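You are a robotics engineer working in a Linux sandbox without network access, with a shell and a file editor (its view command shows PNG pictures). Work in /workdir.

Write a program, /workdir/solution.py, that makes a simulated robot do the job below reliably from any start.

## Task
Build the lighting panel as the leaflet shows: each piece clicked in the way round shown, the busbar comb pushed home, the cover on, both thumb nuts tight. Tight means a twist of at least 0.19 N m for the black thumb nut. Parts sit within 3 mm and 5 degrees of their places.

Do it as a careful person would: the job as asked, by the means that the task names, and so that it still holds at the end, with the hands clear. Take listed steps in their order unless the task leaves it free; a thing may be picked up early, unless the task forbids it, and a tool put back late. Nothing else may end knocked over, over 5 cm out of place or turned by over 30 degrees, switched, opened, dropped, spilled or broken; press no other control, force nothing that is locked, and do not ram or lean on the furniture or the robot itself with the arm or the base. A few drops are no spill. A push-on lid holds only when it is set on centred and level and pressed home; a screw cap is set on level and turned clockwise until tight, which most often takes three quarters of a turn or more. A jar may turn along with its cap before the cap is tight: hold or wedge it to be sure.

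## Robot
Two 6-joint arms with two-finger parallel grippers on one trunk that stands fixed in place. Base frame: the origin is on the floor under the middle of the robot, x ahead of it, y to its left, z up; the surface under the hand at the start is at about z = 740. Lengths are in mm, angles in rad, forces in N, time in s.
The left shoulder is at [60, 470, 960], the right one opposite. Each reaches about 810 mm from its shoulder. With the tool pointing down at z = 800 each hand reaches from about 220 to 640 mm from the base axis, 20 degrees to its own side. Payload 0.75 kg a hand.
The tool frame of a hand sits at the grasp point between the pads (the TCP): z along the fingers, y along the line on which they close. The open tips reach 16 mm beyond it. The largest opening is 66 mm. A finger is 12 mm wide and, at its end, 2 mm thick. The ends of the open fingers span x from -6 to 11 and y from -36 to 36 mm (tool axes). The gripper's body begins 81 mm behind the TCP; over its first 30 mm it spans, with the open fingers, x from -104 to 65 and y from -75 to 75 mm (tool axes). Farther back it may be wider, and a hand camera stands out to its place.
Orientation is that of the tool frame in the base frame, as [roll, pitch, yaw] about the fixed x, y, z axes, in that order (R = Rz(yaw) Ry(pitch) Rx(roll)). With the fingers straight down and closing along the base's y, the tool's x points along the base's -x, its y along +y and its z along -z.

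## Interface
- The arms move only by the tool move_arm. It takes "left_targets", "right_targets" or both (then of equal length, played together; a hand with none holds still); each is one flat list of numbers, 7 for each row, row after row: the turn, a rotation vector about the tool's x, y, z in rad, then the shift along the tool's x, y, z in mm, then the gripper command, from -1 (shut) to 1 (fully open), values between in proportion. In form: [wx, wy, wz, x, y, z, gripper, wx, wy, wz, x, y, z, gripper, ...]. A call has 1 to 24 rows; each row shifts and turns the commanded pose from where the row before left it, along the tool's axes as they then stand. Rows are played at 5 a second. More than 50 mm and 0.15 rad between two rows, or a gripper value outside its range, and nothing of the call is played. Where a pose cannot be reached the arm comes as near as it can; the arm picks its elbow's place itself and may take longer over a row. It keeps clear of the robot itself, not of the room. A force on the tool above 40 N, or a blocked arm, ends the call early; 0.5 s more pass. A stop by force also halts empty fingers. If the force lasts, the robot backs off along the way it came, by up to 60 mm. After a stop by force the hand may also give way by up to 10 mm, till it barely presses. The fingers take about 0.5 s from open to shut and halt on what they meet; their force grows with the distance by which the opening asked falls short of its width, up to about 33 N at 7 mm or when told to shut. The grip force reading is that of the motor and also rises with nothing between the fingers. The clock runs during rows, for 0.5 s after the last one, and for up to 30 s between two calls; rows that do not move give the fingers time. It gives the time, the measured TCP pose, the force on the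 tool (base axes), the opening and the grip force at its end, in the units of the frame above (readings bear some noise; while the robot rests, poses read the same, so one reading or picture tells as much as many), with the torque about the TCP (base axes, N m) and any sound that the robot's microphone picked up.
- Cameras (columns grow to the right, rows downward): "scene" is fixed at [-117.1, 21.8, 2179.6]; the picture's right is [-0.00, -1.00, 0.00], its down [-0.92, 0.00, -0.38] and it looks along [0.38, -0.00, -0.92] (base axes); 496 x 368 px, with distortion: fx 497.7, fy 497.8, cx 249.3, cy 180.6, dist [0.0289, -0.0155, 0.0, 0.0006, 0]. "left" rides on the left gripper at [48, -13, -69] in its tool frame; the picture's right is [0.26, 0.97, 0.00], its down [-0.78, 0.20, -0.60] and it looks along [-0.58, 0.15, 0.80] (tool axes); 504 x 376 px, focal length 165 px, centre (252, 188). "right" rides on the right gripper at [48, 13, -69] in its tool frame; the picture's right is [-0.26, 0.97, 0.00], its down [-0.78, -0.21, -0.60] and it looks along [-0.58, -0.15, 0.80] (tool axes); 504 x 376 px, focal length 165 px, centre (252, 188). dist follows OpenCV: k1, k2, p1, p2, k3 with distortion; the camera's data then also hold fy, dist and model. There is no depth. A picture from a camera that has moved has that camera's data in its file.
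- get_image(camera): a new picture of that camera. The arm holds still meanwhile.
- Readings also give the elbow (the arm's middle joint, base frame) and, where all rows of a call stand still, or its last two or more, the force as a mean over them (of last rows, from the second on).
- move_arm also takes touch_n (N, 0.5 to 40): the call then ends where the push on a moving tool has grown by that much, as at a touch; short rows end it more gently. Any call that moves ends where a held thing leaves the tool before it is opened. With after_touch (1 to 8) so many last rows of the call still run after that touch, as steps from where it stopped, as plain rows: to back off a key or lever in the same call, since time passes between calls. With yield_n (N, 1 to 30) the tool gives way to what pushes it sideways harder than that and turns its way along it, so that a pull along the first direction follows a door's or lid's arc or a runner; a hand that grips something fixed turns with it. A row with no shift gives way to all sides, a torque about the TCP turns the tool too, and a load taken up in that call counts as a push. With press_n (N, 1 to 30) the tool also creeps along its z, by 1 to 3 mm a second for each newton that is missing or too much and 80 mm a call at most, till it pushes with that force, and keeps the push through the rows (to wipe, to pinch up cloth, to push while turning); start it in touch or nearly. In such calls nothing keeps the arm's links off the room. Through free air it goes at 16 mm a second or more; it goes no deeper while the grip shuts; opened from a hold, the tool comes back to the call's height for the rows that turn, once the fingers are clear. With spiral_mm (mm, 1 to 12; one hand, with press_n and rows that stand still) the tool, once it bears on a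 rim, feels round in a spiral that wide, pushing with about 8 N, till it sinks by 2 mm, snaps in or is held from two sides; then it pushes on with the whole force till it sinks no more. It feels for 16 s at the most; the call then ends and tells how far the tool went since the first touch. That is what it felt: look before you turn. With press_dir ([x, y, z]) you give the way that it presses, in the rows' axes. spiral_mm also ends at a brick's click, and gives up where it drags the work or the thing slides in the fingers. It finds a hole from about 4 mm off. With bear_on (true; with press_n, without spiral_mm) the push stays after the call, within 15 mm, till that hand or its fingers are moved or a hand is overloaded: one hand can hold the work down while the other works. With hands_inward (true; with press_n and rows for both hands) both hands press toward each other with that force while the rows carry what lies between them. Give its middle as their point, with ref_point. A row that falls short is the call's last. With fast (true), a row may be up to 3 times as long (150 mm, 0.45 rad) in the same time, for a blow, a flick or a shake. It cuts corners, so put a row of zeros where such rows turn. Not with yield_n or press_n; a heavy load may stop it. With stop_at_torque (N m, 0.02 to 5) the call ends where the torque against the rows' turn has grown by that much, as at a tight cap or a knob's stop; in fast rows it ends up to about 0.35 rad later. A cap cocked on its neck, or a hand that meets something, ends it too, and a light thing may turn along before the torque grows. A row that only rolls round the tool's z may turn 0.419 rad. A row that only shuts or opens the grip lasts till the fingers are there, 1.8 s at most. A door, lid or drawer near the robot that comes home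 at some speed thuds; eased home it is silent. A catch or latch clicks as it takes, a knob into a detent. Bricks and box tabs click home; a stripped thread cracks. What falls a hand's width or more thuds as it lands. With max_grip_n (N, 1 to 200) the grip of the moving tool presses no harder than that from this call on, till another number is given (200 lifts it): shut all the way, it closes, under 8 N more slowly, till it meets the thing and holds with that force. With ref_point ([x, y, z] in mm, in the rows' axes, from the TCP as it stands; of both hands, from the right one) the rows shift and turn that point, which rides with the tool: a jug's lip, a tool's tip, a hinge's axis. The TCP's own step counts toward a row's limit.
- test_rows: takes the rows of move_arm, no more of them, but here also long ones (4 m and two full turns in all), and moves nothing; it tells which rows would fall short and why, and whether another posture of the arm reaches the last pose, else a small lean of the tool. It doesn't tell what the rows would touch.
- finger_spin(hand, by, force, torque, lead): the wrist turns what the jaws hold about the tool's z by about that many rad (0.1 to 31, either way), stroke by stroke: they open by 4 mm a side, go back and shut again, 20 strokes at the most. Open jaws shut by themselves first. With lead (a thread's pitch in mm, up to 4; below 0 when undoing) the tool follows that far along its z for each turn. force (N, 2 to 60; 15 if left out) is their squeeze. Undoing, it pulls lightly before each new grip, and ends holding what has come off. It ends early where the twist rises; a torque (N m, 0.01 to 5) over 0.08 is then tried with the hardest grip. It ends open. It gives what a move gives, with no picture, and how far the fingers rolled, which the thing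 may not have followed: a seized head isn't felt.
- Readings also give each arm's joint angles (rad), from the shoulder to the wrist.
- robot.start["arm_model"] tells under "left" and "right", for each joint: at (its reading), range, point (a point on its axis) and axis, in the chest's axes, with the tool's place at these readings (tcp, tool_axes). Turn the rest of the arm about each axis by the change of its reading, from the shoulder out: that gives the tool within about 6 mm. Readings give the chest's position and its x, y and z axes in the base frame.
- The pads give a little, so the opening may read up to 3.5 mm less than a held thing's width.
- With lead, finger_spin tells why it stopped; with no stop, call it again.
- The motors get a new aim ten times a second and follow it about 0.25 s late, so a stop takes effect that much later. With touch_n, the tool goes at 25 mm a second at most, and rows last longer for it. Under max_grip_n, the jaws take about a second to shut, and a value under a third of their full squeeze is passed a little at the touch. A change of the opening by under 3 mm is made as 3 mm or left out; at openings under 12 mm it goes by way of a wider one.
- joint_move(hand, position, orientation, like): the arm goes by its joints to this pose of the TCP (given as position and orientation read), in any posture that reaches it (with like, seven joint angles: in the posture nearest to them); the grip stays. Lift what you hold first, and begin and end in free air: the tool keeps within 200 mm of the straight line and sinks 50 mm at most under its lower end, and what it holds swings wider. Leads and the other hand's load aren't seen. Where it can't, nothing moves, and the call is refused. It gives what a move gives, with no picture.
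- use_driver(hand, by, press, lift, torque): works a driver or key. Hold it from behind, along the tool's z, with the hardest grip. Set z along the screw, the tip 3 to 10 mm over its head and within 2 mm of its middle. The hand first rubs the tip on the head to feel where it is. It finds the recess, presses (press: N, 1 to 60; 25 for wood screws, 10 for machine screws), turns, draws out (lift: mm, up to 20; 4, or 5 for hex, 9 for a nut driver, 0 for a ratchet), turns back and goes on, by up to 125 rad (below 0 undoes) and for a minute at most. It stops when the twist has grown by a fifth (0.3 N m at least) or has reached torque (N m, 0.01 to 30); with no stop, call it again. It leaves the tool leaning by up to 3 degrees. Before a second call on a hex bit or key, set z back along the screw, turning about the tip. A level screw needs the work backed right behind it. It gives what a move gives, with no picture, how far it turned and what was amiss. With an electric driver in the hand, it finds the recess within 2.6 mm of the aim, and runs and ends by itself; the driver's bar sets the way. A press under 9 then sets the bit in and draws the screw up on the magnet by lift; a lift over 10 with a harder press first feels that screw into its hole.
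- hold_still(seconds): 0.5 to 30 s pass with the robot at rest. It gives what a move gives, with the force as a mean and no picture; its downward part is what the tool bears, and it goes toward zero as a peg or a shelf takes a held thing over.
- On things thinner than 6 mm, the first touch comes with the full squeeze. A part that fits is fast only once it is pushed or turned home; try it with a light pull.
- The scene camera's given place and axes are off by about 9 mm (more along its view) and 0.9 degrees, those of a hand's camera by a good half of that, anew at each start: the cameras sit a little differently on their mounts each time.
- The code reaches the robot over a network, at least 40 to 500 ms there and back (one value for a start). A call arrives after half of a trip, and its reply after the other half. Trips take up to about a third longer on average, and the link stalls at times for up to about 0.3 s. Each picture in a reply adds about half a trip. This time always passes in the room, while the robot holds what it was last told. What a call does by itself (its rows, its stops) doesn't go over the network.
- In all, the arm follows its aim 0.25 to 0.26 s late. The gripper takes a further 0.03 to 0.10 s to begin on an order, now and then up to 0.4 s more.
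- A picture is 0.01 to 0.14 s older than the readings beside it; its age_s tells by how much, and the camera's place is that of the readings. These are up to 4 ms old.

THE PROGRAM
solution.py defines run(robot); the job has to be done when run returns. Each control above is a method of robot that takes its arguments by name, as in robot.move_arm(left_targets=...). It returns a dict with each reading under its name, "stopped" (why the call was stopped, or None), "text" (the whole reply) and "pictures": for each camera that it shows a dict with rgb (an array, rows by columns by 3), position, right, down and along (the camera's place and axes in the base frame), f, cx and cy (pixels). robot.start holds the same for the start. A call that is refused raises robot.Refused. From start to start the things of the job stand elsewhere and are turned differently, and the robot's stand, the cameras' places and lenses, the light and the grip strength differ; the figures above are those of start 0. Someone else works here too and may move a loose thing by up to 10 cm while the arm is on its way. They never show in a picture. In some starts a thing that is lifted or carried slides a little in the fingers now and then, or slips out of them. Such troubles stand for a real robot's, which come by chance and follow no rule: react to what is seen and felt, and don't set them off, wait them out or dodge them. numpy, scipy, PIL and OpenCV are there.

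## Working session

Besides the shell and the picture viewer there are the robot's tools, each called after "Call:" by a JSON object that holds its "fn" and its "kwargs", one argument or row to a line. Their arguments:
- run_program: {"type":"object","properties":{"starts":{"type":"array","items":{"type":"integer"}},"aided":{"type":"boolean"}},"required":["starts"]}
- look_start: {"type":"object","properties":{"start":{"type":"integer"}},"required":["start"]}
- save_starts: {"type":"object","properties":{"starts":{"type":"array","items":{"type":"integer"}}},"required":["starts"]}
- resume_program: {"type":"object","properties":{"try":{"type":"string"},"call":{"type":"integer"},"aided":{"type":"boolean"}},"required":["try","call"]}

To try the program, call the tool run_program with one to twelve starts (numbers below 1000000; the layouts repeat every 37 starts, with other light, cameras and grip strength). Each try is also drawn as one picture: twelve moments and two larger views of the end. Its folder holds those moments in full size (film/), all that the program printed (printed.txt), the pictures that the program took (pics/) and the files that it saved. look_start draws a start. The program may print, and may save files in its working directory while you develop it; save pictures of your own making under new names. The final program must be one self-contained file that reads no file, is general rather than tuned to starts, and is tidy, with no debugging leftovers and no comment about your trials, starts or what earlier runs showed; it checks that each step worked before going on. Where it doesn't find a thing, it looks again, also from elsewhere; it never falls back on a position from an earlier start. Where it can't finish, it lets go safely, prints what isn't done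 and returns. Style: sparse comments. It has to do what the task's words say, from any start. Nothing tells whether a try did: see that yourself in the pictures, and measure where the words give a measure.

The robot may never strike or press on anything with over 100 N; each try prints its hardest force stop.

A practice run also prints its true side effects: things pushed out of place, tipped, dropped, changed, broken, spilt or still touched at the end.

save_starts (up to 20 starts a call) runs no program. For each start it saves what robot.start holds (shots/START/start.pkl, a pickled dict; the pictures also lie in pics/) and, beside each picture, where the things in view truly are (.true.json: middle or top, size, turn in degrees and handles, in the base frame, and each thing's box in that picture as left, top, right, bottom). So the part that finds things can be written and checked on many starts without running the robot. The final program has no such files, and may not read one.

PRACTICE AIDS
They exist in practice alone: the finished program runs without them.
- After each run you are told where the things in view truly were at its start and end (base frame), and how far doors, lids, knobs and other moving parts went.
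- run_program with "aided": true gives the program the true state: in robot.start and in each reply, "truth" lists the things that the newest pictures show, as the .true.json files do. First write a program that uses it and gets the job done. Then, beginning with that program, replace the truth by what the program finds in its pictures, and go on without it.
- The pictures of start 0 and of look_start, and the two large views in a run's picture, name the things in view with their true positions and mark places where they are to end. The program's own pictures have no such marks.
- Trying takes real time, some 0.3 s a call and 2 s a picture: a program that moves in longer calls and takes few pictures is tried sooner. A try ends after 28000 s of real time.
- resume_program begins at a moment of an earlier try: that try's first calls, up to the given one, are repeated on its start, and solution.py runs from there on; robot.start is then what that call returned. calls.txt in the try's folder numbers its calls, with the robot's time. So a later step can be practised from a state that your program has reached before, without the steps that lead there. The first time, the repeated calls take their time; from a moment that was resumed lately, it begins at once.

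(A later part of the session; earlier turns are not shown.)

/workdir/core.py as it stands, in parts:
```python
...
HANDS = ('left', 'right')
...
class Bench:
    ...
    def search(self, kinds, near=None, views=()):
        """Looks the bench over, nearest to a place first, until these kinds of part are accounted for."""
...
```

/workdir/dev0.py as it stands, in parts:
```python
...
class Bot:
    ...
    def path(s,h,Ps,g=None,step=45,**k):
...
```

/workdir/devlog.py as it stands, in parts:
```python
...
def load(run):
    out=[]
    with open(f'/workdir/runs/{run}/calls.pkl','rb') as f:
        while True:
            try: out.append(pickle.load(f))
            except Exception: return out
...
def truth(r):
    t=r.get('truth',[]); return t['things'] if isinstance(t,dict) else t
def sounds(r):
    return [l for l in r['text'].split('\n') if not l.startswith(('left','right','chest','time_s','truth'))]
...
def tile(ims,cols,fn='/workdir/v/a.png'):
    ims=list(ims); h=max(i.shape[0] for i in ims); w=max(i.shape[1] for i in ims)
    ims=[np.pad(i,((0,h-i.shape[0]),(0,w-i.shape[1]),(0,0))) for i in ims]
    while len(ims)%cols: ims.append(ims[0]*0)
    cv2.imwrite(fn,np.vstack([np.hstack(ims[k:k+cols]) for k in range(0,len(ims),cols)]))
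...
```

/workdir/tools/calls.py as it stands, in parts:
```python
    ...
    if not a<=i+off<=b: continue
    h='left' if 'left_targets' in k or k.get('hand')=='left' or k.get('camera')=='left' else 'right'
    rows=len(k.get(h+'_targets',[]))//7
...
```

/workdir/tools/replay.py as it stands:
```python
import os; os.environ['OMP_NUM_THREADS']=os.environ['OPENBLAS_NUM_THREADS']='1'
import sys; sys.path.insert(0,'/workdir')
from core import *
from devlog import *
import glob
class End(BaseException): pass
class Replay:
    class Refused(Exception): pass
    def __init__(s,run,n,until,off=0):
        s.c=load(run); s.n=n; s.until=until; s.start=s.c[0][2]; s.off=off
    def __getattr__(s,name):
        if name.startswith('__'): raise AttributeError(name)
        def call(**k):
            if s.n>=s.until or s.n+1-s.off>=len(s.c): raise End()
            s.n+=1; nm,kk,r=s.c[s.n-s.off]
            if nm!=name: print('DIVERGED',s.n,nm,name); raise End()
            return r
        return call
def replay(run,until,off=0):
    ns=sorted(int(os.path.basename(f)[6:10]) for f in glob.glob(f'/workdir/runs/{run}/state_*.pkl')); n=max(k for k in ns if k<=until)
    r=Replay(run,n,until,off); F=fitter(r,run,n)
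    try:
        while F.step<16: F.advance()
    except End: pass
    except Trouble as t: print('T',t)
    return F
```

```bash
cd /workdir && awk '/== step 1 /,0' runs/047_start29/log.txt | cut -c1-150 | head -42; ls runs/047_start29/views | wc -l; grep "== step" runs/047_start29/log.txt
```

```text
 == step 1 green earth bar call 209 view 15 cpu 70
  takeL passR passL fitL 327 cost 10.42 call 209 tilt 0.0 room 33.51
   look 0.48 [3731.5    0.7    0.7    1. ] [ 1.2 -0.5 -0.4  0.   0.  -0.2] inf
   in [-2.6  0.5 -1.3 -0.1 -0.1  0.1] width 25.1 26.0
   held 0.62 0.63 0.62 [ 0.7  0.1 -0.2 -0.2  0.8  1.8] 25.1 inf
  passR passL fitL 231 cost 9.55 call 219 tilt 37.56 room 71.04
   held 0.62 0.63 0.62 [-0.1 -0.3 -0.2  0.1 -0.2  0.1] 25.1 inf
   in [-0.2 -0.7  0.1 -0.3  0.5  0.1] width 25.1 26.0
   wide 3.19 5.75
   held 0.34 0.36 0.45 [ 0.3 12.3 15.5 22.4 -2.   0.6] 25.1 inf
232: the green earth bar is not held as was thought.
  passL fitL 131 cost 13.37 call 232 tilt 53.8 room 52.97
   wide 2.06 2.35
   held 0.39 0.39 0.39 [ 0.3  0.  -0.2  0.1  0.2 -0.2] 25.1 inf
   in [ 4.9  3.   2.4 -0.6 -0.8  2. ] width 0.0 16.0
245: the fingers missed the green earth bar.
  passL fitL 130 cost 13.51 call 245 tilt 53.74 room 52.53
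   wide 1.59 1.95
   held 0.29 0.37 0.37 [ 0.3  0.2 -0.2  0.2  0.1 -0.1] 25.1 inf
   in [ 5.1  3.2  0.1  0.5 -0.5  1.8] width 0.0 16.0
258: the fingers missed the green earth bar.
  passL fitL 141 cost 13.75 call 258 tilt 41.88 room 61.25
   wide 0.68 0.91
   held 0.22 0.25 0.22 [-0.   0.  -0.1 -0.3  0.3 -0.3] 25.1 inf
   in [ 3.6  5.2  3.1 -0.2 -0.7  1.3] width 0.0 16.0
270: the fingers missed the green earth bar.
  passL fitL 143 cost 13.95 call 270 tilt 42.01 room 61.04
   wide 0.74 0.81
   held 0.18 0.22 0.22 [-0.4 -0.5 -0.2 -0.7  1.1 -0.9] 25.1 inf
   in [ 5.3  1.2  5.7 -1.6 -0.9  1.9] width 0.0 16.0
283: the fingers missed the green earth bar.
  passL fitL 126 cost 14.22 call 283 tilt 61.45 room 16.5
   wide 3.93 4.94
   held 0.39 0.41 0.39 [ 0.1 -0.2 -0.4  0.   0.4 -0.3] 25.1 inf
   in [ 1.2 -0.1  2.3 -1.4 -1.2  0.8] width 0.0 16.0
296: the fingers missed the green earth bar.
FAILED  recent call last):
. File "solution.py", line 13, in run
.   F.advance(); save(F.bench,'_%d'%F.step); nv=dump_views(nv)
.   ~~~~~~~~~^^
. File "/workdir/core.py", line 2429, in advance
.   raise Trouble('the %s could not be fitted' % kind.name)
24
 == step 0 blue neutral bar call 79 view 0 cpu 36
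 == step 1 green earth bar call 209 view 15 cpu 70
```

```bash
cd /workdir && cat > tools/vw.py <<'E'
import sys,cv2; sys.path.insert(0,'/workdir')
from devlog import tile
run=sys.argv[1]; s=float(sys.argv[2]); cols=int(sys.argv[3])
tile([cv2.putText(cv2.resize(cv2.imread(f'/workdir/runs/{run}/views/{int(i):03d}.jpg'),None,fx=s,fy=s,interpolation=cv2.INTER_AREA),i,(5,20),0,.7,(0,255,255),2) for i in sys.argv[4:]],cols)
E
python tools/vw.py 047_start29 0.66 3 17 18 19 20 21 23; cat > tools/tr.py <<'E'
from replay import *
run,name,a,b=sys.argv[1],sys.argv[2],int(sys.argv[3]),int(sys.argv[4]); c=load(run); prev=None
for i in range(a,min(b,len(c))):
    r=c[i][2]; t=[(x['centre'],x['yaw'],x['tilt']) for x in truth(r) if name in x['name']]
    hand=[h for h in HANDS if h+'_targets' in c[i][1]]
    if t!=prev or len(sys.argv)>5: print(i,c[i][0],t,*[(h[0],np.round(r[h+'_position']).tolist(),r[h+'_width']) for h in hand])
    prev=t
E
cd tools; python tr.py 047_start29 "earth bar" 219 246;  grep -v "^   " ../runs/047_start29/log.txt | head -30 | cut -c1-120
```

```text
219 get_image [([631.0, 361.0, 775.0], -75.0, 90)]
220 move_arm [([385.0, 8.0, 952.0], -91.0, 91)] ('l', [382.0, 33.0, 940.0], 25.1)
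221 get_image [([384.0, 8.0, 952.0], -91.0, 91)]
222 move_arm [([384.0, 8.0, 952.0], -91.0, 92)] ('r', [386.0, -44.0, 1019.0], 38.9)
225 move_arm [([383.0, 8.0, 953.0], -91.0, 92)] ('r', [387.0, -18.0, 983.0], 38.9)
226 move_arm [([383.0, 8.0, 953.0], -92.0, 92)] ('r', [388.0, -17.0, 983.0], 25.1)
227 move_arm [([383.0, 8.0, 952.0], -92.0, 92)] ('l', [380.0, 34.0, 940.0], 25.1)
228 move_arm [([383.0, 9.0, 952.0], -92.0, 92)] ('l', [380.0, 34.0, 940.0], 39.2)
231 move_arm [([383.0, 10.0, 952.0], -92.0, 92)] ('l', [59.0, 223.0, 1113.0], 39.2)
233 move_arm [([367.0, 6.0, 946.0], -108.0, 39)] ('r', [374.0, -25.0, 973.0], 25.1)
237 move_arm [([368.0, 5.0, 946.0], -109.0, 39)] ('l', [380.0, 27.0, 961.0], 29.9)
238 move_arm [([369.0, 3.0, 946.0], -109.0, 39)] ('l', [383.0, 25.0, 959.0], 29.9)
239 move_arm [([367.0, 4.0, 946.0], -109.0, 39)] ('l', [382.0, 22.0, 959.0], 29.9)
240 move_arm [([372.0, -1.0, 942.0], -109.0, 40)] ('l', [388.0, 15.0, 953.0], 29.9)
241 move_arm [([370.0, -2.0, 941.0], -109.0, 40)] ('l', [387.0, 14.0, 951.0], 29.5)
242 move_arm [([369.0, -1.0, 941.0], -109.0, 40)] ('l', [385.0, 14.0, 951.0], 29.7)
243 move_arm [([366.0, 1.0, 942.0], -108.0, 39)] ('l', [371.0, 6.0, 949.0], 0.0)
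244 move_arm [([357.0, 7.0, 941.0], -107.0, 39)] ('l', [374.0, 6.0, 956.0], 29.3)
245 move_arm [([364.0, 3.0, 943.0], -108.0, 39)] ('l', [379.0, 48.0, 977.0], 29.9)
  16 things, shift [-4.9  -6.32  0.13], bad []
 == step 0 blue neutral bar call 79 view 0 cpu 36
  takeL setL takeL fitL 240 cost 10.53 call 79 tilt 45.0 room 18.38
  drag inf call 140
  takeL passR passL fitL 241 cost 10.21 call 150 tilt 15.0 room 28.07
  passR passL fitL 343 cost 9.14 call 161 tilt 44.93 room 60.95
  passL fitL 137 cost 5.02 call 175 tilt 45.04 room 57.14
  fitL 384 cost 0.15 call 188 tilt 0.63 room 67.04
 == step 1 green earth bar call 209 view 15 cpu 70
  takeL passR passL fitL 327 cost 10.42 call 209 tilt 0.0 room 33.51
  passR passL fitL 231 cost 9.55 call 219 tilt 37.56 room 71.04
232: the green earth bar is not held as was thought.
  passL fitL 131 cost 13.37 call 232 tilt 53.8 room 52.97
245: the fingers missed the green earth bar.
  passL fitL 130 cost 13.51 call 245 tilt 53.74 room 52.53
258: the fingers missed the green earth bar.
  passL fitL 141 cost 13.75 call 258 tilt 41.88 room 61.25
270: the fingers missed the green earth bar.
  passL fitL 143 cost 13.95 call 270 tilt 42.01 room 61.04
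283: the fingers missed the green earth bar.
  passL fitL 126 cost 14.22 call 283 tilt 61.45 room 16.5
296: the fingers missed the green earth bar.
FAILED  recent call last):
. File "solution.py", line 13, in run
.   F.advance(); save(F.bench,'_%d'%F.step); nv=dump_views(nv)
.   ~~~~~~~~~^^
. File "/workdir/core.py", line 2429, in advance
.   raise Trouble('the %s could not be fitted' % kind.name)
core.Trouble: the green earth bar could not be fitted
```

View /workdir/v/a.png

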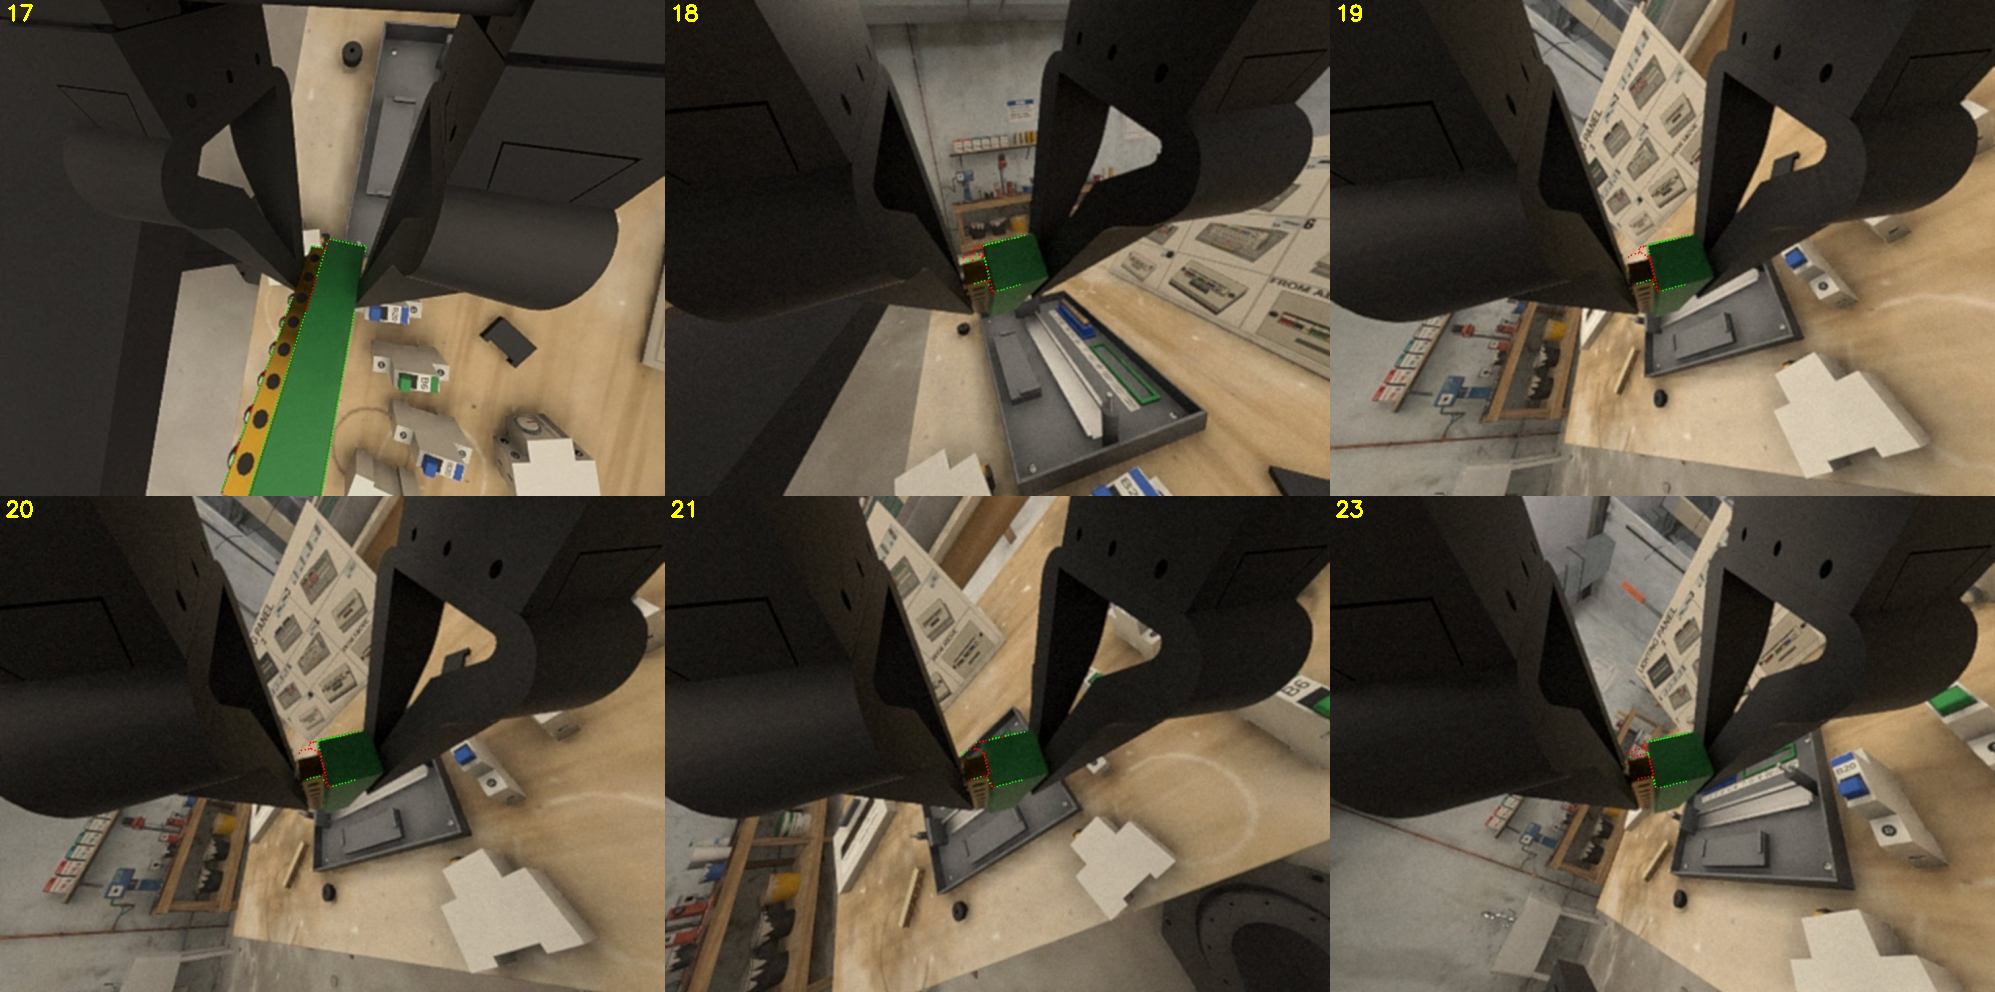

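```bash
cd /workdir && awk '/== step 12 /,0' runs/047_start14/log.txt | cut -c1-150 | head -64; grep -B8 -A6 "^278" runs/047_start12/log.txt | cut -c1-150
```

```text
 == step 12 busbar comb call 463 view 63 cpu 88
  takeL fitL 30 cost 1.93 call 463 tilt 0.0 room 9.64
   look 0.53 [652.2   0.9   0.2   1. ] [ 0.   0.2 -0.4 -0.   0.   0.1] 1727.37
   in [-0.1 -0.2 -0.1  0.1 -0.  -0.3] width 12.9 13.6
   wide 30.02 32.39
   held 0.42 0.42 0.42 [ 0.2 -0.3  0.5 -0.   0.  -0.3] 12.9 6213.37
  fitL 210 cost 0.59 call 473 tilt 0.09 room 44.57
   wide 50.61 50.44
   held 0.52 0.52 0.52 [ 0.5  0.  -0.6 -0.5 -0.   0.1] 12.9 13258.84
   panel 0.55 [-0.2  0.5 -0.6 -0.   0.2 -0.1] miss [ 0.3  0.5 45.6  0.3 -0.5  0.2]
   hover [ 0  0 10] [-1.   0.3 10.3 -0.3  0.5 -0.1]
   wide 40.26 42.24
   held 0.47 0.47 0.47 [-0.1  0.   0.2  0.4  0.   0.1] 12.9 19497.08
   panel 0.5 [ 0.   0.9 -0.6 -0.1  0.  -0.1] miss [-0.8 -0.1 10.7 -0.5  1.  -0. ]
   hover [0. 0. 8.] [ 0.1 -0.1  8.6 -0.2  0.2  0. ]
   nudged [ 1.   0.8  4.6  0.2 -0.4 -0. ]
   bear 1.5 [ 0.   0.  -0.4] [-0.7 -0.2 -0.1 -0.1  0.1 -0. ] [-3.1  4.7  3.8]
   bear 1.5 [ 0.   0.  -5.1] [ 0.9  0.5 -0.3  0.1 -0.2  0. ] [-0.9  1.6  8.7]
   press left 0.52 [ 0.4 -0.  -1.5 -0.3  0.8 -0. ] [-4.  -0.6  1.  -0.3  0.1  0.1]
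   pushed 8 [ 1.1 -4.8 -2.8] [ -2.4 -11.8   1.2]
   pushed 14 [ 0.8 -4.5 -3.7] [ -3.  -17.4   4.4]
497: the left arm was stopped: stopped in row 5 (left hand): the arm was blocked (hand on something outside); the commanded pose is now the measured o
  drag inf call 499
   forget busbar comb [318.9 -21.1 761.4]
502: the busbar comb is not as it was.
  drag inf call 508
   look 0.35 [1491.3    0.5    0.4    1. ] [-0.  -0.1  0.4 -0.8  2.8 -0.4] 2800.86
   drag [-25.   0.   0.] [-0.8 -2.7  0.2 -0.2  0.1 -0.1] [-0.6  1.2  7.8]
   dragged [-37.2  -4.5  -3.6  -1.    0.9   0.3] [ 2.6  4.4 -0.1]
  takeL passR fitR 63 cost 14.04 call 518 tilt 16.65 room 42.42
   look 0.32 [518.8   0.5   0.3   1. ] [ 4.4 -0.6  3.2  0.4 -4.8  0.1] 2800.86
   in [-0.5 -0.4 -0.3  0.7  0.5  0.1] width 0.0 13.6
   forget busbar comb [296.9 -24.8 771.2]
527: the fingers missed the busbar comb.
  drag inf call 533
   look 0.71 [2352.     0.8    0.8    0.9] [-0.8 -0.5 -1.   0.4  2.3  0.2] 1741.26
   drag [-25.   0.   0.] [-1.  -1.3  1.3  0.2 -0.4 -0.1] [-1.  -2.7  7.7]
   dragged [-30.   -3.   -2.5  -0.4  -0.3   0. ] [5.6 7.  1. ]
  drag 3.91 call 544
   look 0.61 [2460.4    0.8    0.8    1. ] [ -0.    0.    0.   -0.  -10.6  -0.2] 1741.26
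   drag [ -0. -25.   0.] [-0.7 -1.8  2.1 -0.2 -0.1 -0. ] [-2.9 -2.8  9. ]
   dragged [ -0.4 -30.5   1.7  -0.9  -0.1  -0.4] [2.1 7.7 2.8]
  drag 4.46 call 554
   look 0.65 [2501.4    0.8    0.8    1. ] [-0.3 -0.2  0.6 -0.2 -1.8 -0. ] 1741.26
   drag [ -0. -25.   0.] [ 1.4  0.4  1.8 -0.  -0.3 -0.2] [ 1.7  2.  10.6]
   dragged [  2.2 -31.7   1.2  -1.1  -0.2  -0.6] [1.7 4.2 3.3]
  takeL passR fitR 121 cost 14.45 call 564 tilt 16.66 room 27.85
   look 0.62 [1352.     0.8    0.8    1. ] [ 1.1 -1.2 -1.1  0.7  2.1  0.4] 1741.26
   in [-0.2 -0.7 -0.5 -0.1 -0.1  0.2] width 20.6 16.5
   forget busbar comb [293.8 -85.5 764.2]
572: the fingers missed the busbar comb.
  takeL passR fitR 123 cost 13.99 call 579 tilt 23.16 room 32.1
   look 0.64 [1097.4    0.8    0.8    1. ] [ 0.5 -0.2  0.4  0.3 -4.8 -0.7] 1905.54
   in [-1.   0.1 -0.5 -0.1  0.1 -0.1] width 20.6 16.5
   forget busbar comb [293.6 -85.7 765.2]
590: the fingers missed the busbar comb.
  takeL passR fitR 91 cost 14.34 call 597 tilt 15.95 room 27.12
   look 0.72 [1294.6    0.7    0.7    1. ] [ 1.1  0.1 -0.2 -0.  -0.3  0.1] 1392.45
   in [ 1.3 -0.1  0.4  0.5  0.   0.5] width 20.3 16.5
   forget busbar comb [297.5 -84.2 753.9]
607: the fingers missed the busbar comb.
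FAILED most recent call last):
. File "solution.py", line 13, in run
.   F.advance(); save(F.bench,'_%d'%F.step); nv=dump_views(nv)
  takeR passL setL takeL fitL 216 cost 9.8 call 259 tilt 15.0 room 50.68
   look 0.78 [10777.8     0.9     0.9     1. ] [-0.2 -0.  -0.4 -0.1  0.1 -0.1] 247.61
   in [ 0.2 -0.7 -0.8  0.1 -0.1 -0.1] width 43.4 44.0
   held 0.63 0.63 0.63 [-0.3 -0.2 -0.2 -0.6 -0.4 -0.4] 43.4 637.96
  passL setL takeL fitL 151 cost 8.1 call 266 tilt 47.22 room 57.32
   wide 28.82 30.1
   held 0.42 0.42 0.42 [0.1 0.  0.3 1.  0.3 0.3] 43.4 949.74
   in [23.3 16.3 -0.8 -0.3 -2.1  4.9] width 0.0 35.8
278: the fingers missed the black earth leakage trip.
  passL setL takeL fitL 155 cost 8.13 call 278 tilt 48.46 room 56.12
   wide 63.95 63.95
   held 0.21 0.52 0.52 [  0.5   9.2 -12.8 -16.9 -13.8 -10.8] 45.0 1013.51
281: the black earth leakage trip is not held as was thought.
  setR takeR passL setL takeL fitL 258 cost 14.36 call 281 tilt 37.96 room 73.84
   held 0.67 0.67 0.67 [-0.2 -0.2  0.1 -0.4  0.6  0.2] 45.0 1118.93
```

```bash
cd /workdir/tools; python tr.py 047_start14 "comb" 480 610; python tr.py 047_start12 "trip" 262 284
```

```text
480 move_arm [([313.0, -24.0, 769.0], -90.0, 0)] ('l', [307.0, -26.0, 790.0], 12.9)
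481 move_arm [([313.0, -25.0, 771.0], -90.0, 0)] ('l', [307.0, -27.0, 792.0], 12.9)
482 move_arm [([314.0, -26.0, 767.0], -90.0, 0)] ('l', [308.0, -27.0, 788.0], 12.9)
483 move_arm [([313.0, -24.0, 762.0], -90.0, 0)] ('l', [307.0, -26.0, 784.0], 12.9)
484 move_arm [([314.0, -26.0, 762.0], -90.0, 0)] ('l', [308.0, -27.0, 784.0], 12.9)
485 move_arm [([315.0, -25.0, 765.0], -90.0, 0)] ('l', [309.0, -27.0, 786.0], 12.9)
486 move_arm [([315.0, -25.0, 762.0], -90.0, 0)] ('l', [309.0, -29.0, 786.0], 18.9)
492 move_arm [([333.0, -25.0, 762.0], -90.0, 0)] ('l', [312.0, -24.0, 777.0], 45.8)
495 move_arm [([333.0, -25.0, 763.0], -90.0, 0)] ('l', [312.0, -24.0, 774.0], 45.8)
498 move_arm [([333.0, -25.0, 762.0], -90.0, 0)] ('l', [310.0, -21.0, 790.0], 45.8)
514 move_arm [([306.0, -25.0, 767.0], -87.0, 90)] ('r', [296.0, -29.0, 785.0], 0.0)
539 move_arm [([306.0, -26.0, 767.0], -87.0, 90)] ('r', [312.0, -32.0, 783.0], 0.0)
540 move_arm [([288.0, -25.0, 766.0], -90.0, 113)] ('r', [283.0, -34.0, 779.0], 0.0)
542 move_arm [([288.0, -27.0, 766.0], -90.0, 113)] ('r', [284.0, -35.0, 833.0], 0.0)
549 move_arm [([288.0, -26.0, 766.0], -90.0, 112)] ('r', [295.0, -36.0, 783.0], 0.0)
550 move_arm [([288.0, -55.0, 766.0], -90.0, 108)] ('r', [295.0, -64.0, 783.0], 0.0)
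551 move_arm [([288.0, -56.0, 766.0], -90.0, 107)] ('r', [295.0, -65.0, 783.0], 0.0)
552 move_arm [([288.0, -57.0, 766.0], -90.0, 107)] ('r', [298.0, -66.0, 837.0], 0.0)
559 move_arm [([288.0, -57.0, 766.0], -90.0, 98)] ('r', [296.0, -64.0, 783.0], 0.0)
560 move_arm [([289.0, -89.0, 766.0], -89.0, 93)] ('r', [296.0, -95.0, 783.0], 0.0)
562 move_arm [([288.0, -90.0, 766.0], -89.0, 97)] ('r', [296.0, -97.0, 839.0], 0.0)
570 move_arm [([288.0, -90.0, 766.0], -88.0, 101)] ('l', [284.0, -55.0, 775.0], 20.6)
588 move_arm [([288.0, -90.0, 765.0], -87.0, 105)] ('l', [284.0, -50.0, 778.0], 20.6)
589 move_arm [([288.0, -90.0, 765.0], -88.0, 104)] ('l', [286.0, -50.0, 779.0], 30.4)
605 move_arm [([288.0, -90.0, 765.0], -87.0, 105)] ('l', [283.0, -54.0, 777.0], 20.3)
606 move_arm [([288.0, -90.0, 765.0], -88.0, 104)] ('l', [284.0, -54.0, 777.0], 30.4)
262 move_arm [([445.0, -213.0, 758.0], 114.0, 90)] ('r', [490.0, -209.0, 779.0], 57.9)
263 move_arm [([445.0, -213.0, 758.0], 116.0, 90)] ('r', [486.0, -211.0, 762.0], 57.9)
264 move_arm [([445.0, -214.0, 758.0], 125.0, 90)] ('r', [485.0, -211.0, 761.0], 43.4)
265 move_arm [([444.0, -215.0, 781.0], 45.0, 90)] ('r', [484.0, -212.0, 784.0], 43.4)
266 get_image [([444.0, -215.0, 781.0], 46.0, 90)]
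267 move_arm [([379.0, -2.0, 950.0], -112.0, 44)] ('r', [407.0, -27.0, 940.0], 43.4)
269 move_arm [([379.0, -4.0, 942.0], -112.0, 45)] ('l', [377.0, 27.0, 983.0], 49.1)
270 move_arm [([391.0, -20.0, 924.0], -117.0, 48)] ('l', [390.0, 13.0, 962.0], 49.0)
271 move_arm [([392.0, -22.0, 920.0], -120.0, 49)] ('l', [390.0, 12.0, 958.0], 49.0)
272 move_arm [([390.0, -20.0, 915.0], -129.0, 51)] ('l', [390.0, 14.0, 950.0], 49.0)
273 move_arm [([395.0, -24.0, 906.0], -142.0, 55)] ('l', [397.0, 10.0, 937.0], 49.4)
274 move_arm [([395.0, -24.0, 905.0], -142.0, 55)] ('l', [398.0, 9.0, 936.0], 49.6)
275 move_arm [([394.0, -25.0, 904.0], -142.0, 55)] ('l', [397.0, 8.0, 936.0], 49.9)
276 move_arm [([395.0, -34.0, 908.0], -123.0, 50)] ('l', [394.0, 4.0, 940.0], 0.0)
277 move_arm [([395.0, -25.0, 900.0], -148.0, 56)] ('l', [391.0, 2.0, 943.0], 49.8)
278 move_arm [([375.0, 5.0, 917.0], -144.0, 53)] ('l', [374.0, 24.0, 967.0], 49.4)
279 move_arm [([376.0, 5.0, 919.0], -144.0, 53)] ('l', [58.0, 229.0, 1112.0], 49.4)
280 move_arm [([377.0, 9.0, 935.0], -145.0, 54)] ('r', [397.0, -29.0, 931.0], 45.0)
282 move_arm [([445.0, -215.0, 781.0], 49.0, 90)] ('r', [470.0, -252.0, 781.0], 45.0)
```

```bash
cd /workdir/tools; cat > /tmp/a.py <<'E'
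import sys; sys.path.insert(0,'/workdir/tools')
from replay import *
c=load('047_start12')
for i in range(266,272):
    r=c[i][2]
    if 'left_position' in r: print(i,len(c[i][1].get('left_targets',c[i][1].get('right_targets',[])))//7,*[np.array(r[k]) for k in ('left_position','left_ft_force','right_position','right_ft_force','right_width')])
for run in ('047_start14','047_start5','047_start8','047_start11','047_start12','047_start15','047_start13'):
    c=load(run); L=open(f'/workdir/runs/{run}/log.txt').read(); import re
    a=int(re.search(r'step 12 busbar comb call (\d+)',L)[1]); b=re.search(r'step 13 .* call (\d+)',L); b=int(b[1]) if b else 499
    print(run,[(i,l) for i in range(a,b) for l in sounds(c[i][2]) if 'heard' in l], [l.strip() for l in L[L.find('step 12'):L.find('step 13')].split('\n') if 'pushed' in l or 'placed' in l][:4])
E
python /tmp/a.py; grep -n "^   \(in\|held\|wide\)\|^  [a-z]*[LR] " ../runs/047_start12/log.txt | head -0; python vw.py 047_start12 0.66 2 $(grep "step 3 " ../runs/047_start12/log.txt | awk '{print $(NF-2)+2, $(NF-2)+3}')
```

```text
267 18 [  57.7  231.  1111.4] [-0.4 -0.4  0.2] [406.8 -26.8 939.7] [-0.1  1.2 -0.1] 43.4
269 21 [376.9  26.9 983.4] [0.  0.7 6.5] [406.4 -29.  932.2] [ 0.  -0.3 -4.1] 43.4
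270 8 [389.5  12.7 962.5] [-3.4 12.3 11. ] [418.2 -46.5 916.6] [ 1.7 -9.1 -9.9] 43.5
271 5 [390.5  11.5 957.9] [ 0.7  9.3 14.7] [419.1 -49.1 913.6] [  0.4  -9.9 -12. ] 43.5
047_start14 [] ['pushed 8 [ 1.1 -4.8 -2.8] [ -2.4 -11.8   1.2]', 'pushed 14 [ 0.8 -4.5 -3.7] [ -3.  -17.4   4.4]']
047_start5 [] ['pushed 8 [ 3.4 -3.9 -0.7] [ -0.9 -11.3   0.8]', 'pushed 14 [ 4.3 -3.8 -1.6] [  1.5 -16.4   2.9]', 'pushed 20 [ 3.4 -3.8 -2.8] [ -1.8 -23.8   1. ]', 'placed 0.57 0.14 0.51 [1364.5    0.5    0.5    0.7] [ 0.5  0.3  0.3  0.2  0.1 -0.1]']
047_start8 [] ['pushed 8 [10.2 -4.7 -2.5] [  1.2 -10.7   2.5]', 'pushed 14 [ 8.8 -4.3 -3.7] [ -2.5 -20.1   6.3]', 'pushed 20 [ 9.1 -4.1 -3.8] [  4.  -21.6   6.8]', 'placed 0.57 0.15 0.49 [1228.5    0.5    0.4    0.7] [ 0.6  0.   0.   0.3 -0.2  0. ]']
047_start11 [] ['pushed 8 [ 7.4 -4.6 -0.7] [  2.  -15.3   0.3]', 'pushed 14 [ 5.8 -4.4 -0.5] [  0.6 -21.6   0.3]', 'pushed 20 [ 6.3 -4.2 -0.5] [  1.6 -28.4   2.4]', 'placed 0.52 0.12 0.51 [1485.2    0.5    0.5    0.8] [ 0.6  0.7 -0.1  0.2 -0.1  0. ]']
047_start12 [] ['pushed 8 [ 3.3 -4.9 -0.3] [ -1.4 -14.5   1. ]', 'pushed 14 [ 4.5 -4.9 -0.3] [ -0.7 -19.9   2.3]', 'pushed 20 [ 4.  -4.8 -1. ] [ -2.1 -25.    2.8]', 'placed 0.56 0.15 0.49 [1121.3    0.6    0.5    0.8] [-1.1 -0.7  0.1  0.7  0.2 -0. ]']
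047_start15 [] ['pushed 8 [ 5.1 -4.8 -1.4] [ -2.  -13.9   1.7]', 'pushed 14 [ 5.1 -4.7 -3.3] [ -2.  -19.    3.2]', 'pushed 20 [ 4.1 -4.4 -3.4] [ -3.9 -27.1   6.7]', 'placed 0.53 0.14 0.48 [1137.8    0.5    0.5    0.6] [ 0.5 -0.4  0.   0.8 -0.  -0.1]']
047_start13 [] ['pushed 8 [ 7.7 -5.2 -2.2] [  0.6 -12.    2.3]', 'pushed 14 [ 7.5 -5.  -2.6] [ -3.6 -21.5   6.7]', 'pushed 20 [ 7.4 -5.  -2.7] [ -5.7 -28.7   9.9]', 'placed 0.67 0.12 0.44 [891.7   0.5   0.4   0.7] [ 0.5 -0.2 -0.2  1.  -0.1 -0.2]']
```

```bash
cd /workdir && awk '/== step 15 /,0' runs/047_start13/log.txt | cut -c1-150 | grep -v "hover\|nudged\|bear" | awk '/stroke/{n++; if (n<3||n>14) print; next} {print}' | head -70; cd tools;  python tr.py 047_start13 "nut" 1085 1230 | cut -c1-150| awk 'NR%3==0' | head -40
```

```text
 == step 15 black thumb nut call 1072 view 105 cpu 246
  takeR fitR 157 cost 2.65 call 1072 tilt 5.0 room 67.39
   look 0.68 [556.7   0.7   0.7   1. ] [ 0.6 -1.2 -0.2 -0.   0.  -0.2] inf
   in [ 0.6 -0.9  0.4  0.1 -0.2 -0.4] width 23.5 25.6
   held 0.61 0.64 0.61 [-0.1  0.3 -1.  -0.  -0.  -0. ] 23.5 inf
  fitR 260 cost 1.96 call 1080 tilt 5.01 room 18.96
   held 0.6 0.69 0.69 [ 0.2  0.3 -0.8 -1.9 -0.  -0. ] 23.5 inf
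   panel 0.66 [ 0.5 -0.4 -1.1 -0.  -0.  -0. ] miss [ 1.  -1.3 33.8 -0.  -2.2 -0.1]
   held 0.69 0.71 0.69 [ 0.1  0.1 -0.2 -0.1  0.  -0. ] 23.5 inf
   panel 0.66 [ 0.4 -0.1 -1.3  0.  -0.   0. ] miss [ 0.5  0.2 26.2 -0.3 -0.3  0. ]
   wriggle [  1.1  -1.2   5.9  -2.9  -0.2 -22.2]
1092: the right arm was stopped: stopped in row 7 (right hand): the held thing left the tool; the commanded pose is now the measured one.
   forget black thumb nut [485.3 -65.1 805.4]
  takeL passR fitR 208 cost 15.65 call 1101 tilt 32.9 room 30.48
   look 0.48 [455.2   0.7   0.6   1. ] [-1.9 -0.8 -1.1  0.5  0.6 -0. ] inf
   in [ 2.4 -2.3  4.6  0.2  0.2 -0.5] width 22.9 25.6
   wide 5.03 12.7
   held 0.41 0.43 0.75 [  0.1   0.6   0.5 -31.2 -10.6   3.2] 22.6 inf
1112: the black thumb nut is not held as was thought.
  passR fitR 146 cost 12.09 call 1112 tilt 76.48 room 81.77
   held 0.58 0.61 0.58 [ 0.1 -0.8 -0.   0.  -0.   0. ] 22.6 inf
   in [ 0.1 -0.5 -0.3 -0.  -0.2  0. ] width 23.2 25.6
   held 0.6 0.6 0.6 [-0.3  0.5 -0.1 -0.   0.   0. ] 23.2 inf
  fitR 260 cost 2.2 call 1126 tilt 5.04 room 17.36
   wide 5.76 7.71
   held 0.45 0.45 0.45 [-0.1 -0.   0.1  0.   0.   0. ] 23.2 inf
   panel 0.66 [ 0.6 -0.1 -0.8  0.  -0.1  0.1] miss [ 1.2 -0.7 37.2 -0.3 -0.2  0.1]
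   wide 5.92 7.75
   held 0.45 0.46 0.45 [ 0.   0.1 -0.2 -0.  -0.  -0. ] 23.2 inf
   panel 0.65 [ 0.7 -0.1 -1.1  0.  -0.1 -0. ] miss [-0.6  0.2 26.9 -0.3 -0.3  0.4]
   stroke 0 [8.4 9.5 3.1] 24.8 [-0.4 -0.2 -0.3]
   stroke 1 [5.9 4.9 8.8] 24.1 [0.1 0.6 0.9]
1173: the nut did not get tight.
  takeR fitR 157 cost 6.25 call 1173 tilt 5.0 room 17.42
   look 0.5 [559.9   0.7   0.6   1. ] [ 0.2 -0.1  0.3  2.2 -0.3  0.2] inf
   in [ 0.1 -0.1  0.7  1.  -1.  -0.2] width 24.8 25.6
1188: the nut did not get tight.
  takeR fitR 147 cost 6.2 call 1188 tilt 5.0 room 17.42
   look 0.51 [548.5   0.7   0.6   1. ] [-0.2 -0.3 -0.1  1.6 -0.5  0.3] inf
   in [-0.4 -0.3 -0.8  0.6 -0.6 -0.1] width 24.7 25.6
1214: the nut did not get tight.
  takeR fitR 157 cost 9.21 call 1214 tilt 5.0 room 17.42
   look 0.49 [538.1   0.7   0.6   1. ] [ 0.5  0.   0.4  2.  -0.1  0.1] inf
   in [ 0.1 -0.4  0.8 -0.1 -0.   0.2] width 24.4 25.6
1229: the nut did not get tight.
FAILED  recent call last):
. File "solution.py", line 13, in run
.   F.advance(); save(F.bench,'_%d'%F.step); nv=dump_views(nv)
.   ~~~~~~~~~^^
. File "/workdir/core.py", line 2429, in advance
.   raise Trouble('the %s could not be fitted' % kind.name)
core.Trouble: the black thumb nut could not be fitted

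step 15 call 1229 cpu 264 wall 1543 MB 452
1089 move_arm [([477.0, -53.0, 818.0], -77.0, 3), ([475.0, 204.0, 802.0], -22.0, 0)] ('r', [477.0, -62.0, 835.0], 23.5)
1092 move_arm [([475.0, -54.0, 808.0], -93.0, 0), ([475.0, 204.0, 802.0], -22.0, 0)] ('r', [482.0, -74.0, 825.0], 0.0)
1113 move_arm [([376.0, -36.0, 928.0], -162.0, 94), ([475.0, 204.0, 802.0], -22.0, 0)] ('l', [368.0, -17.0, 927.0], 22.7)
1119 move_arm [([378.0, -7.0, 950.0], -51.0, 107), ([475.0, 204.0, 802.0], -22.0, 0)] ('r', [371.0, -24.0, 958.0], 40.0)
1123 move_arm [([378.0, -6.0, 950.0], -48.0, 105), ([475.0, 204.0, 802.0], -22.0, 0)] ('l', [369.0, 12.0, 945.0], 36.6)
1129 move_arm [([477.0, -52.0, 834.0], 23.0, 174), ([475.0, 204.0, 802.0], -22.0, 0)] ('r', [478.0, -58.0, 843.0], 23.2)
1132 move_arm [([476.0, -53.0, 834.0], 23.0, 175), ([475.0, 204.0, 802.0], -22.0, 0)] ('r', [477.0, -58.0, 843.0], 23.2)
1136 move_arm [([474.0, -55.0, 810.0], 23.0, 175), ([475.0, 204.0, 802.0], -22.0, 0)] ('r', [475.0, -60.0, 819.0], 23.2)
1139 move_arm [([475.0, -54.0, 803.0], 23.0, 177), ([475.0, 204.0, 802.0], -22.0, 0)] ('r', [476.0, -59.0, 812.0], 23.0)
1146 move_arm [([475.0, -53.0, 804.0], 5.0, 179), ([475.0, 204.0, 802.0], -22.0, 0)] ('r', [476.0, -59.0, 819.0], 24.8)
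1149 move_arm [([475.0, -54.0, 803.0], -31.0, 180), ([475.0, 204.0, 802.0], -22.0, 0)] ('r', [475.0, -60.0, 818.0], 33.8)
1154 move_arm [([475.0, -54.0, 804.0], -84.0, 176), ([475.0, 204.0, 802.0], -22.0, 0)] ('r', [476.0, -59.0, 819.0], 24.1)
1158 move_arm [([475.0, -54.0, 803.0], -102.0, 178), ([475.0, 204.0, 802.0], -22.0, 0)] ('r', [476.0, -60.0, 819.0], 23.0)
1161 move_arm [([475.0, -54.0, 803.0], -137.0, 180), ([475.0, 204.0, 802.0], -22.0, 0)] ('r', [477.0, -58.0, 821.0], 34.0)
1166 move_arm [([475.0, -54.0, 803.0], -170.0, 177), ([475.0, 204.0, 802.0], -22.0, 0)] ('r', [476.0, -61.0, 820.0], 23.2)
1170 move_arm [([475.0, -54.0, 803.0], -178.0, 178), ([475.0, 204.0, 802.0], -22.0, 0)] ('r', [476.0, -60.0, 822.0], 13.9)
1185 move_arm [([475.0, -55.0, 805.0], -176.0, 173), ([475.0, 204.0, 802.0], -22.0, 0)] ('r', [476.0, -62.0, 823.0], 13.8)
1197 move_arm [([474.0, -54.0, 803.0], -175.0, 180), ([475.0, 204.0, 802.0], -22.0, 0)] ('r', [475.0, -61.0, 814.0], 24.7)
1203 move_arm [([474.0, -54.0, 804.0], -177.0, 178), ([475.0, 204.0, 802.0], -22.0, 0)] ('r', [475.0, -61.0, 821.0], 23.0)
1206 move_arm [([476.0, -54.0, 806.0], 130.0, 176), ([475.0, 204.0, 802.0], -22.0, 0)] ('r', [476.0, -61.0, 822.0], 23.0)
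1212 move_arm [([475.0, -54.0, 803.0], 131.0, 180), ([475.0, 204.0, 802.0], -22.0, 0)] ('r', [476.0, -60.0, 822.0], 14.4)
1221 move_arm [([476.0, -54.0, 803.0], 128.0, 180), ([475.0, 204.0, 802.0], -22.0, 0)] ('r', [476.0, -62.0, 814.0], 34.0)
1228 move_arm [([475.0, -54.0, 803.0], 140.0, 180), ([475.0, 204.0, 802.0], -22.0, 0)] ('r', [475.0, -62.0, 822.0], 34.1)
```

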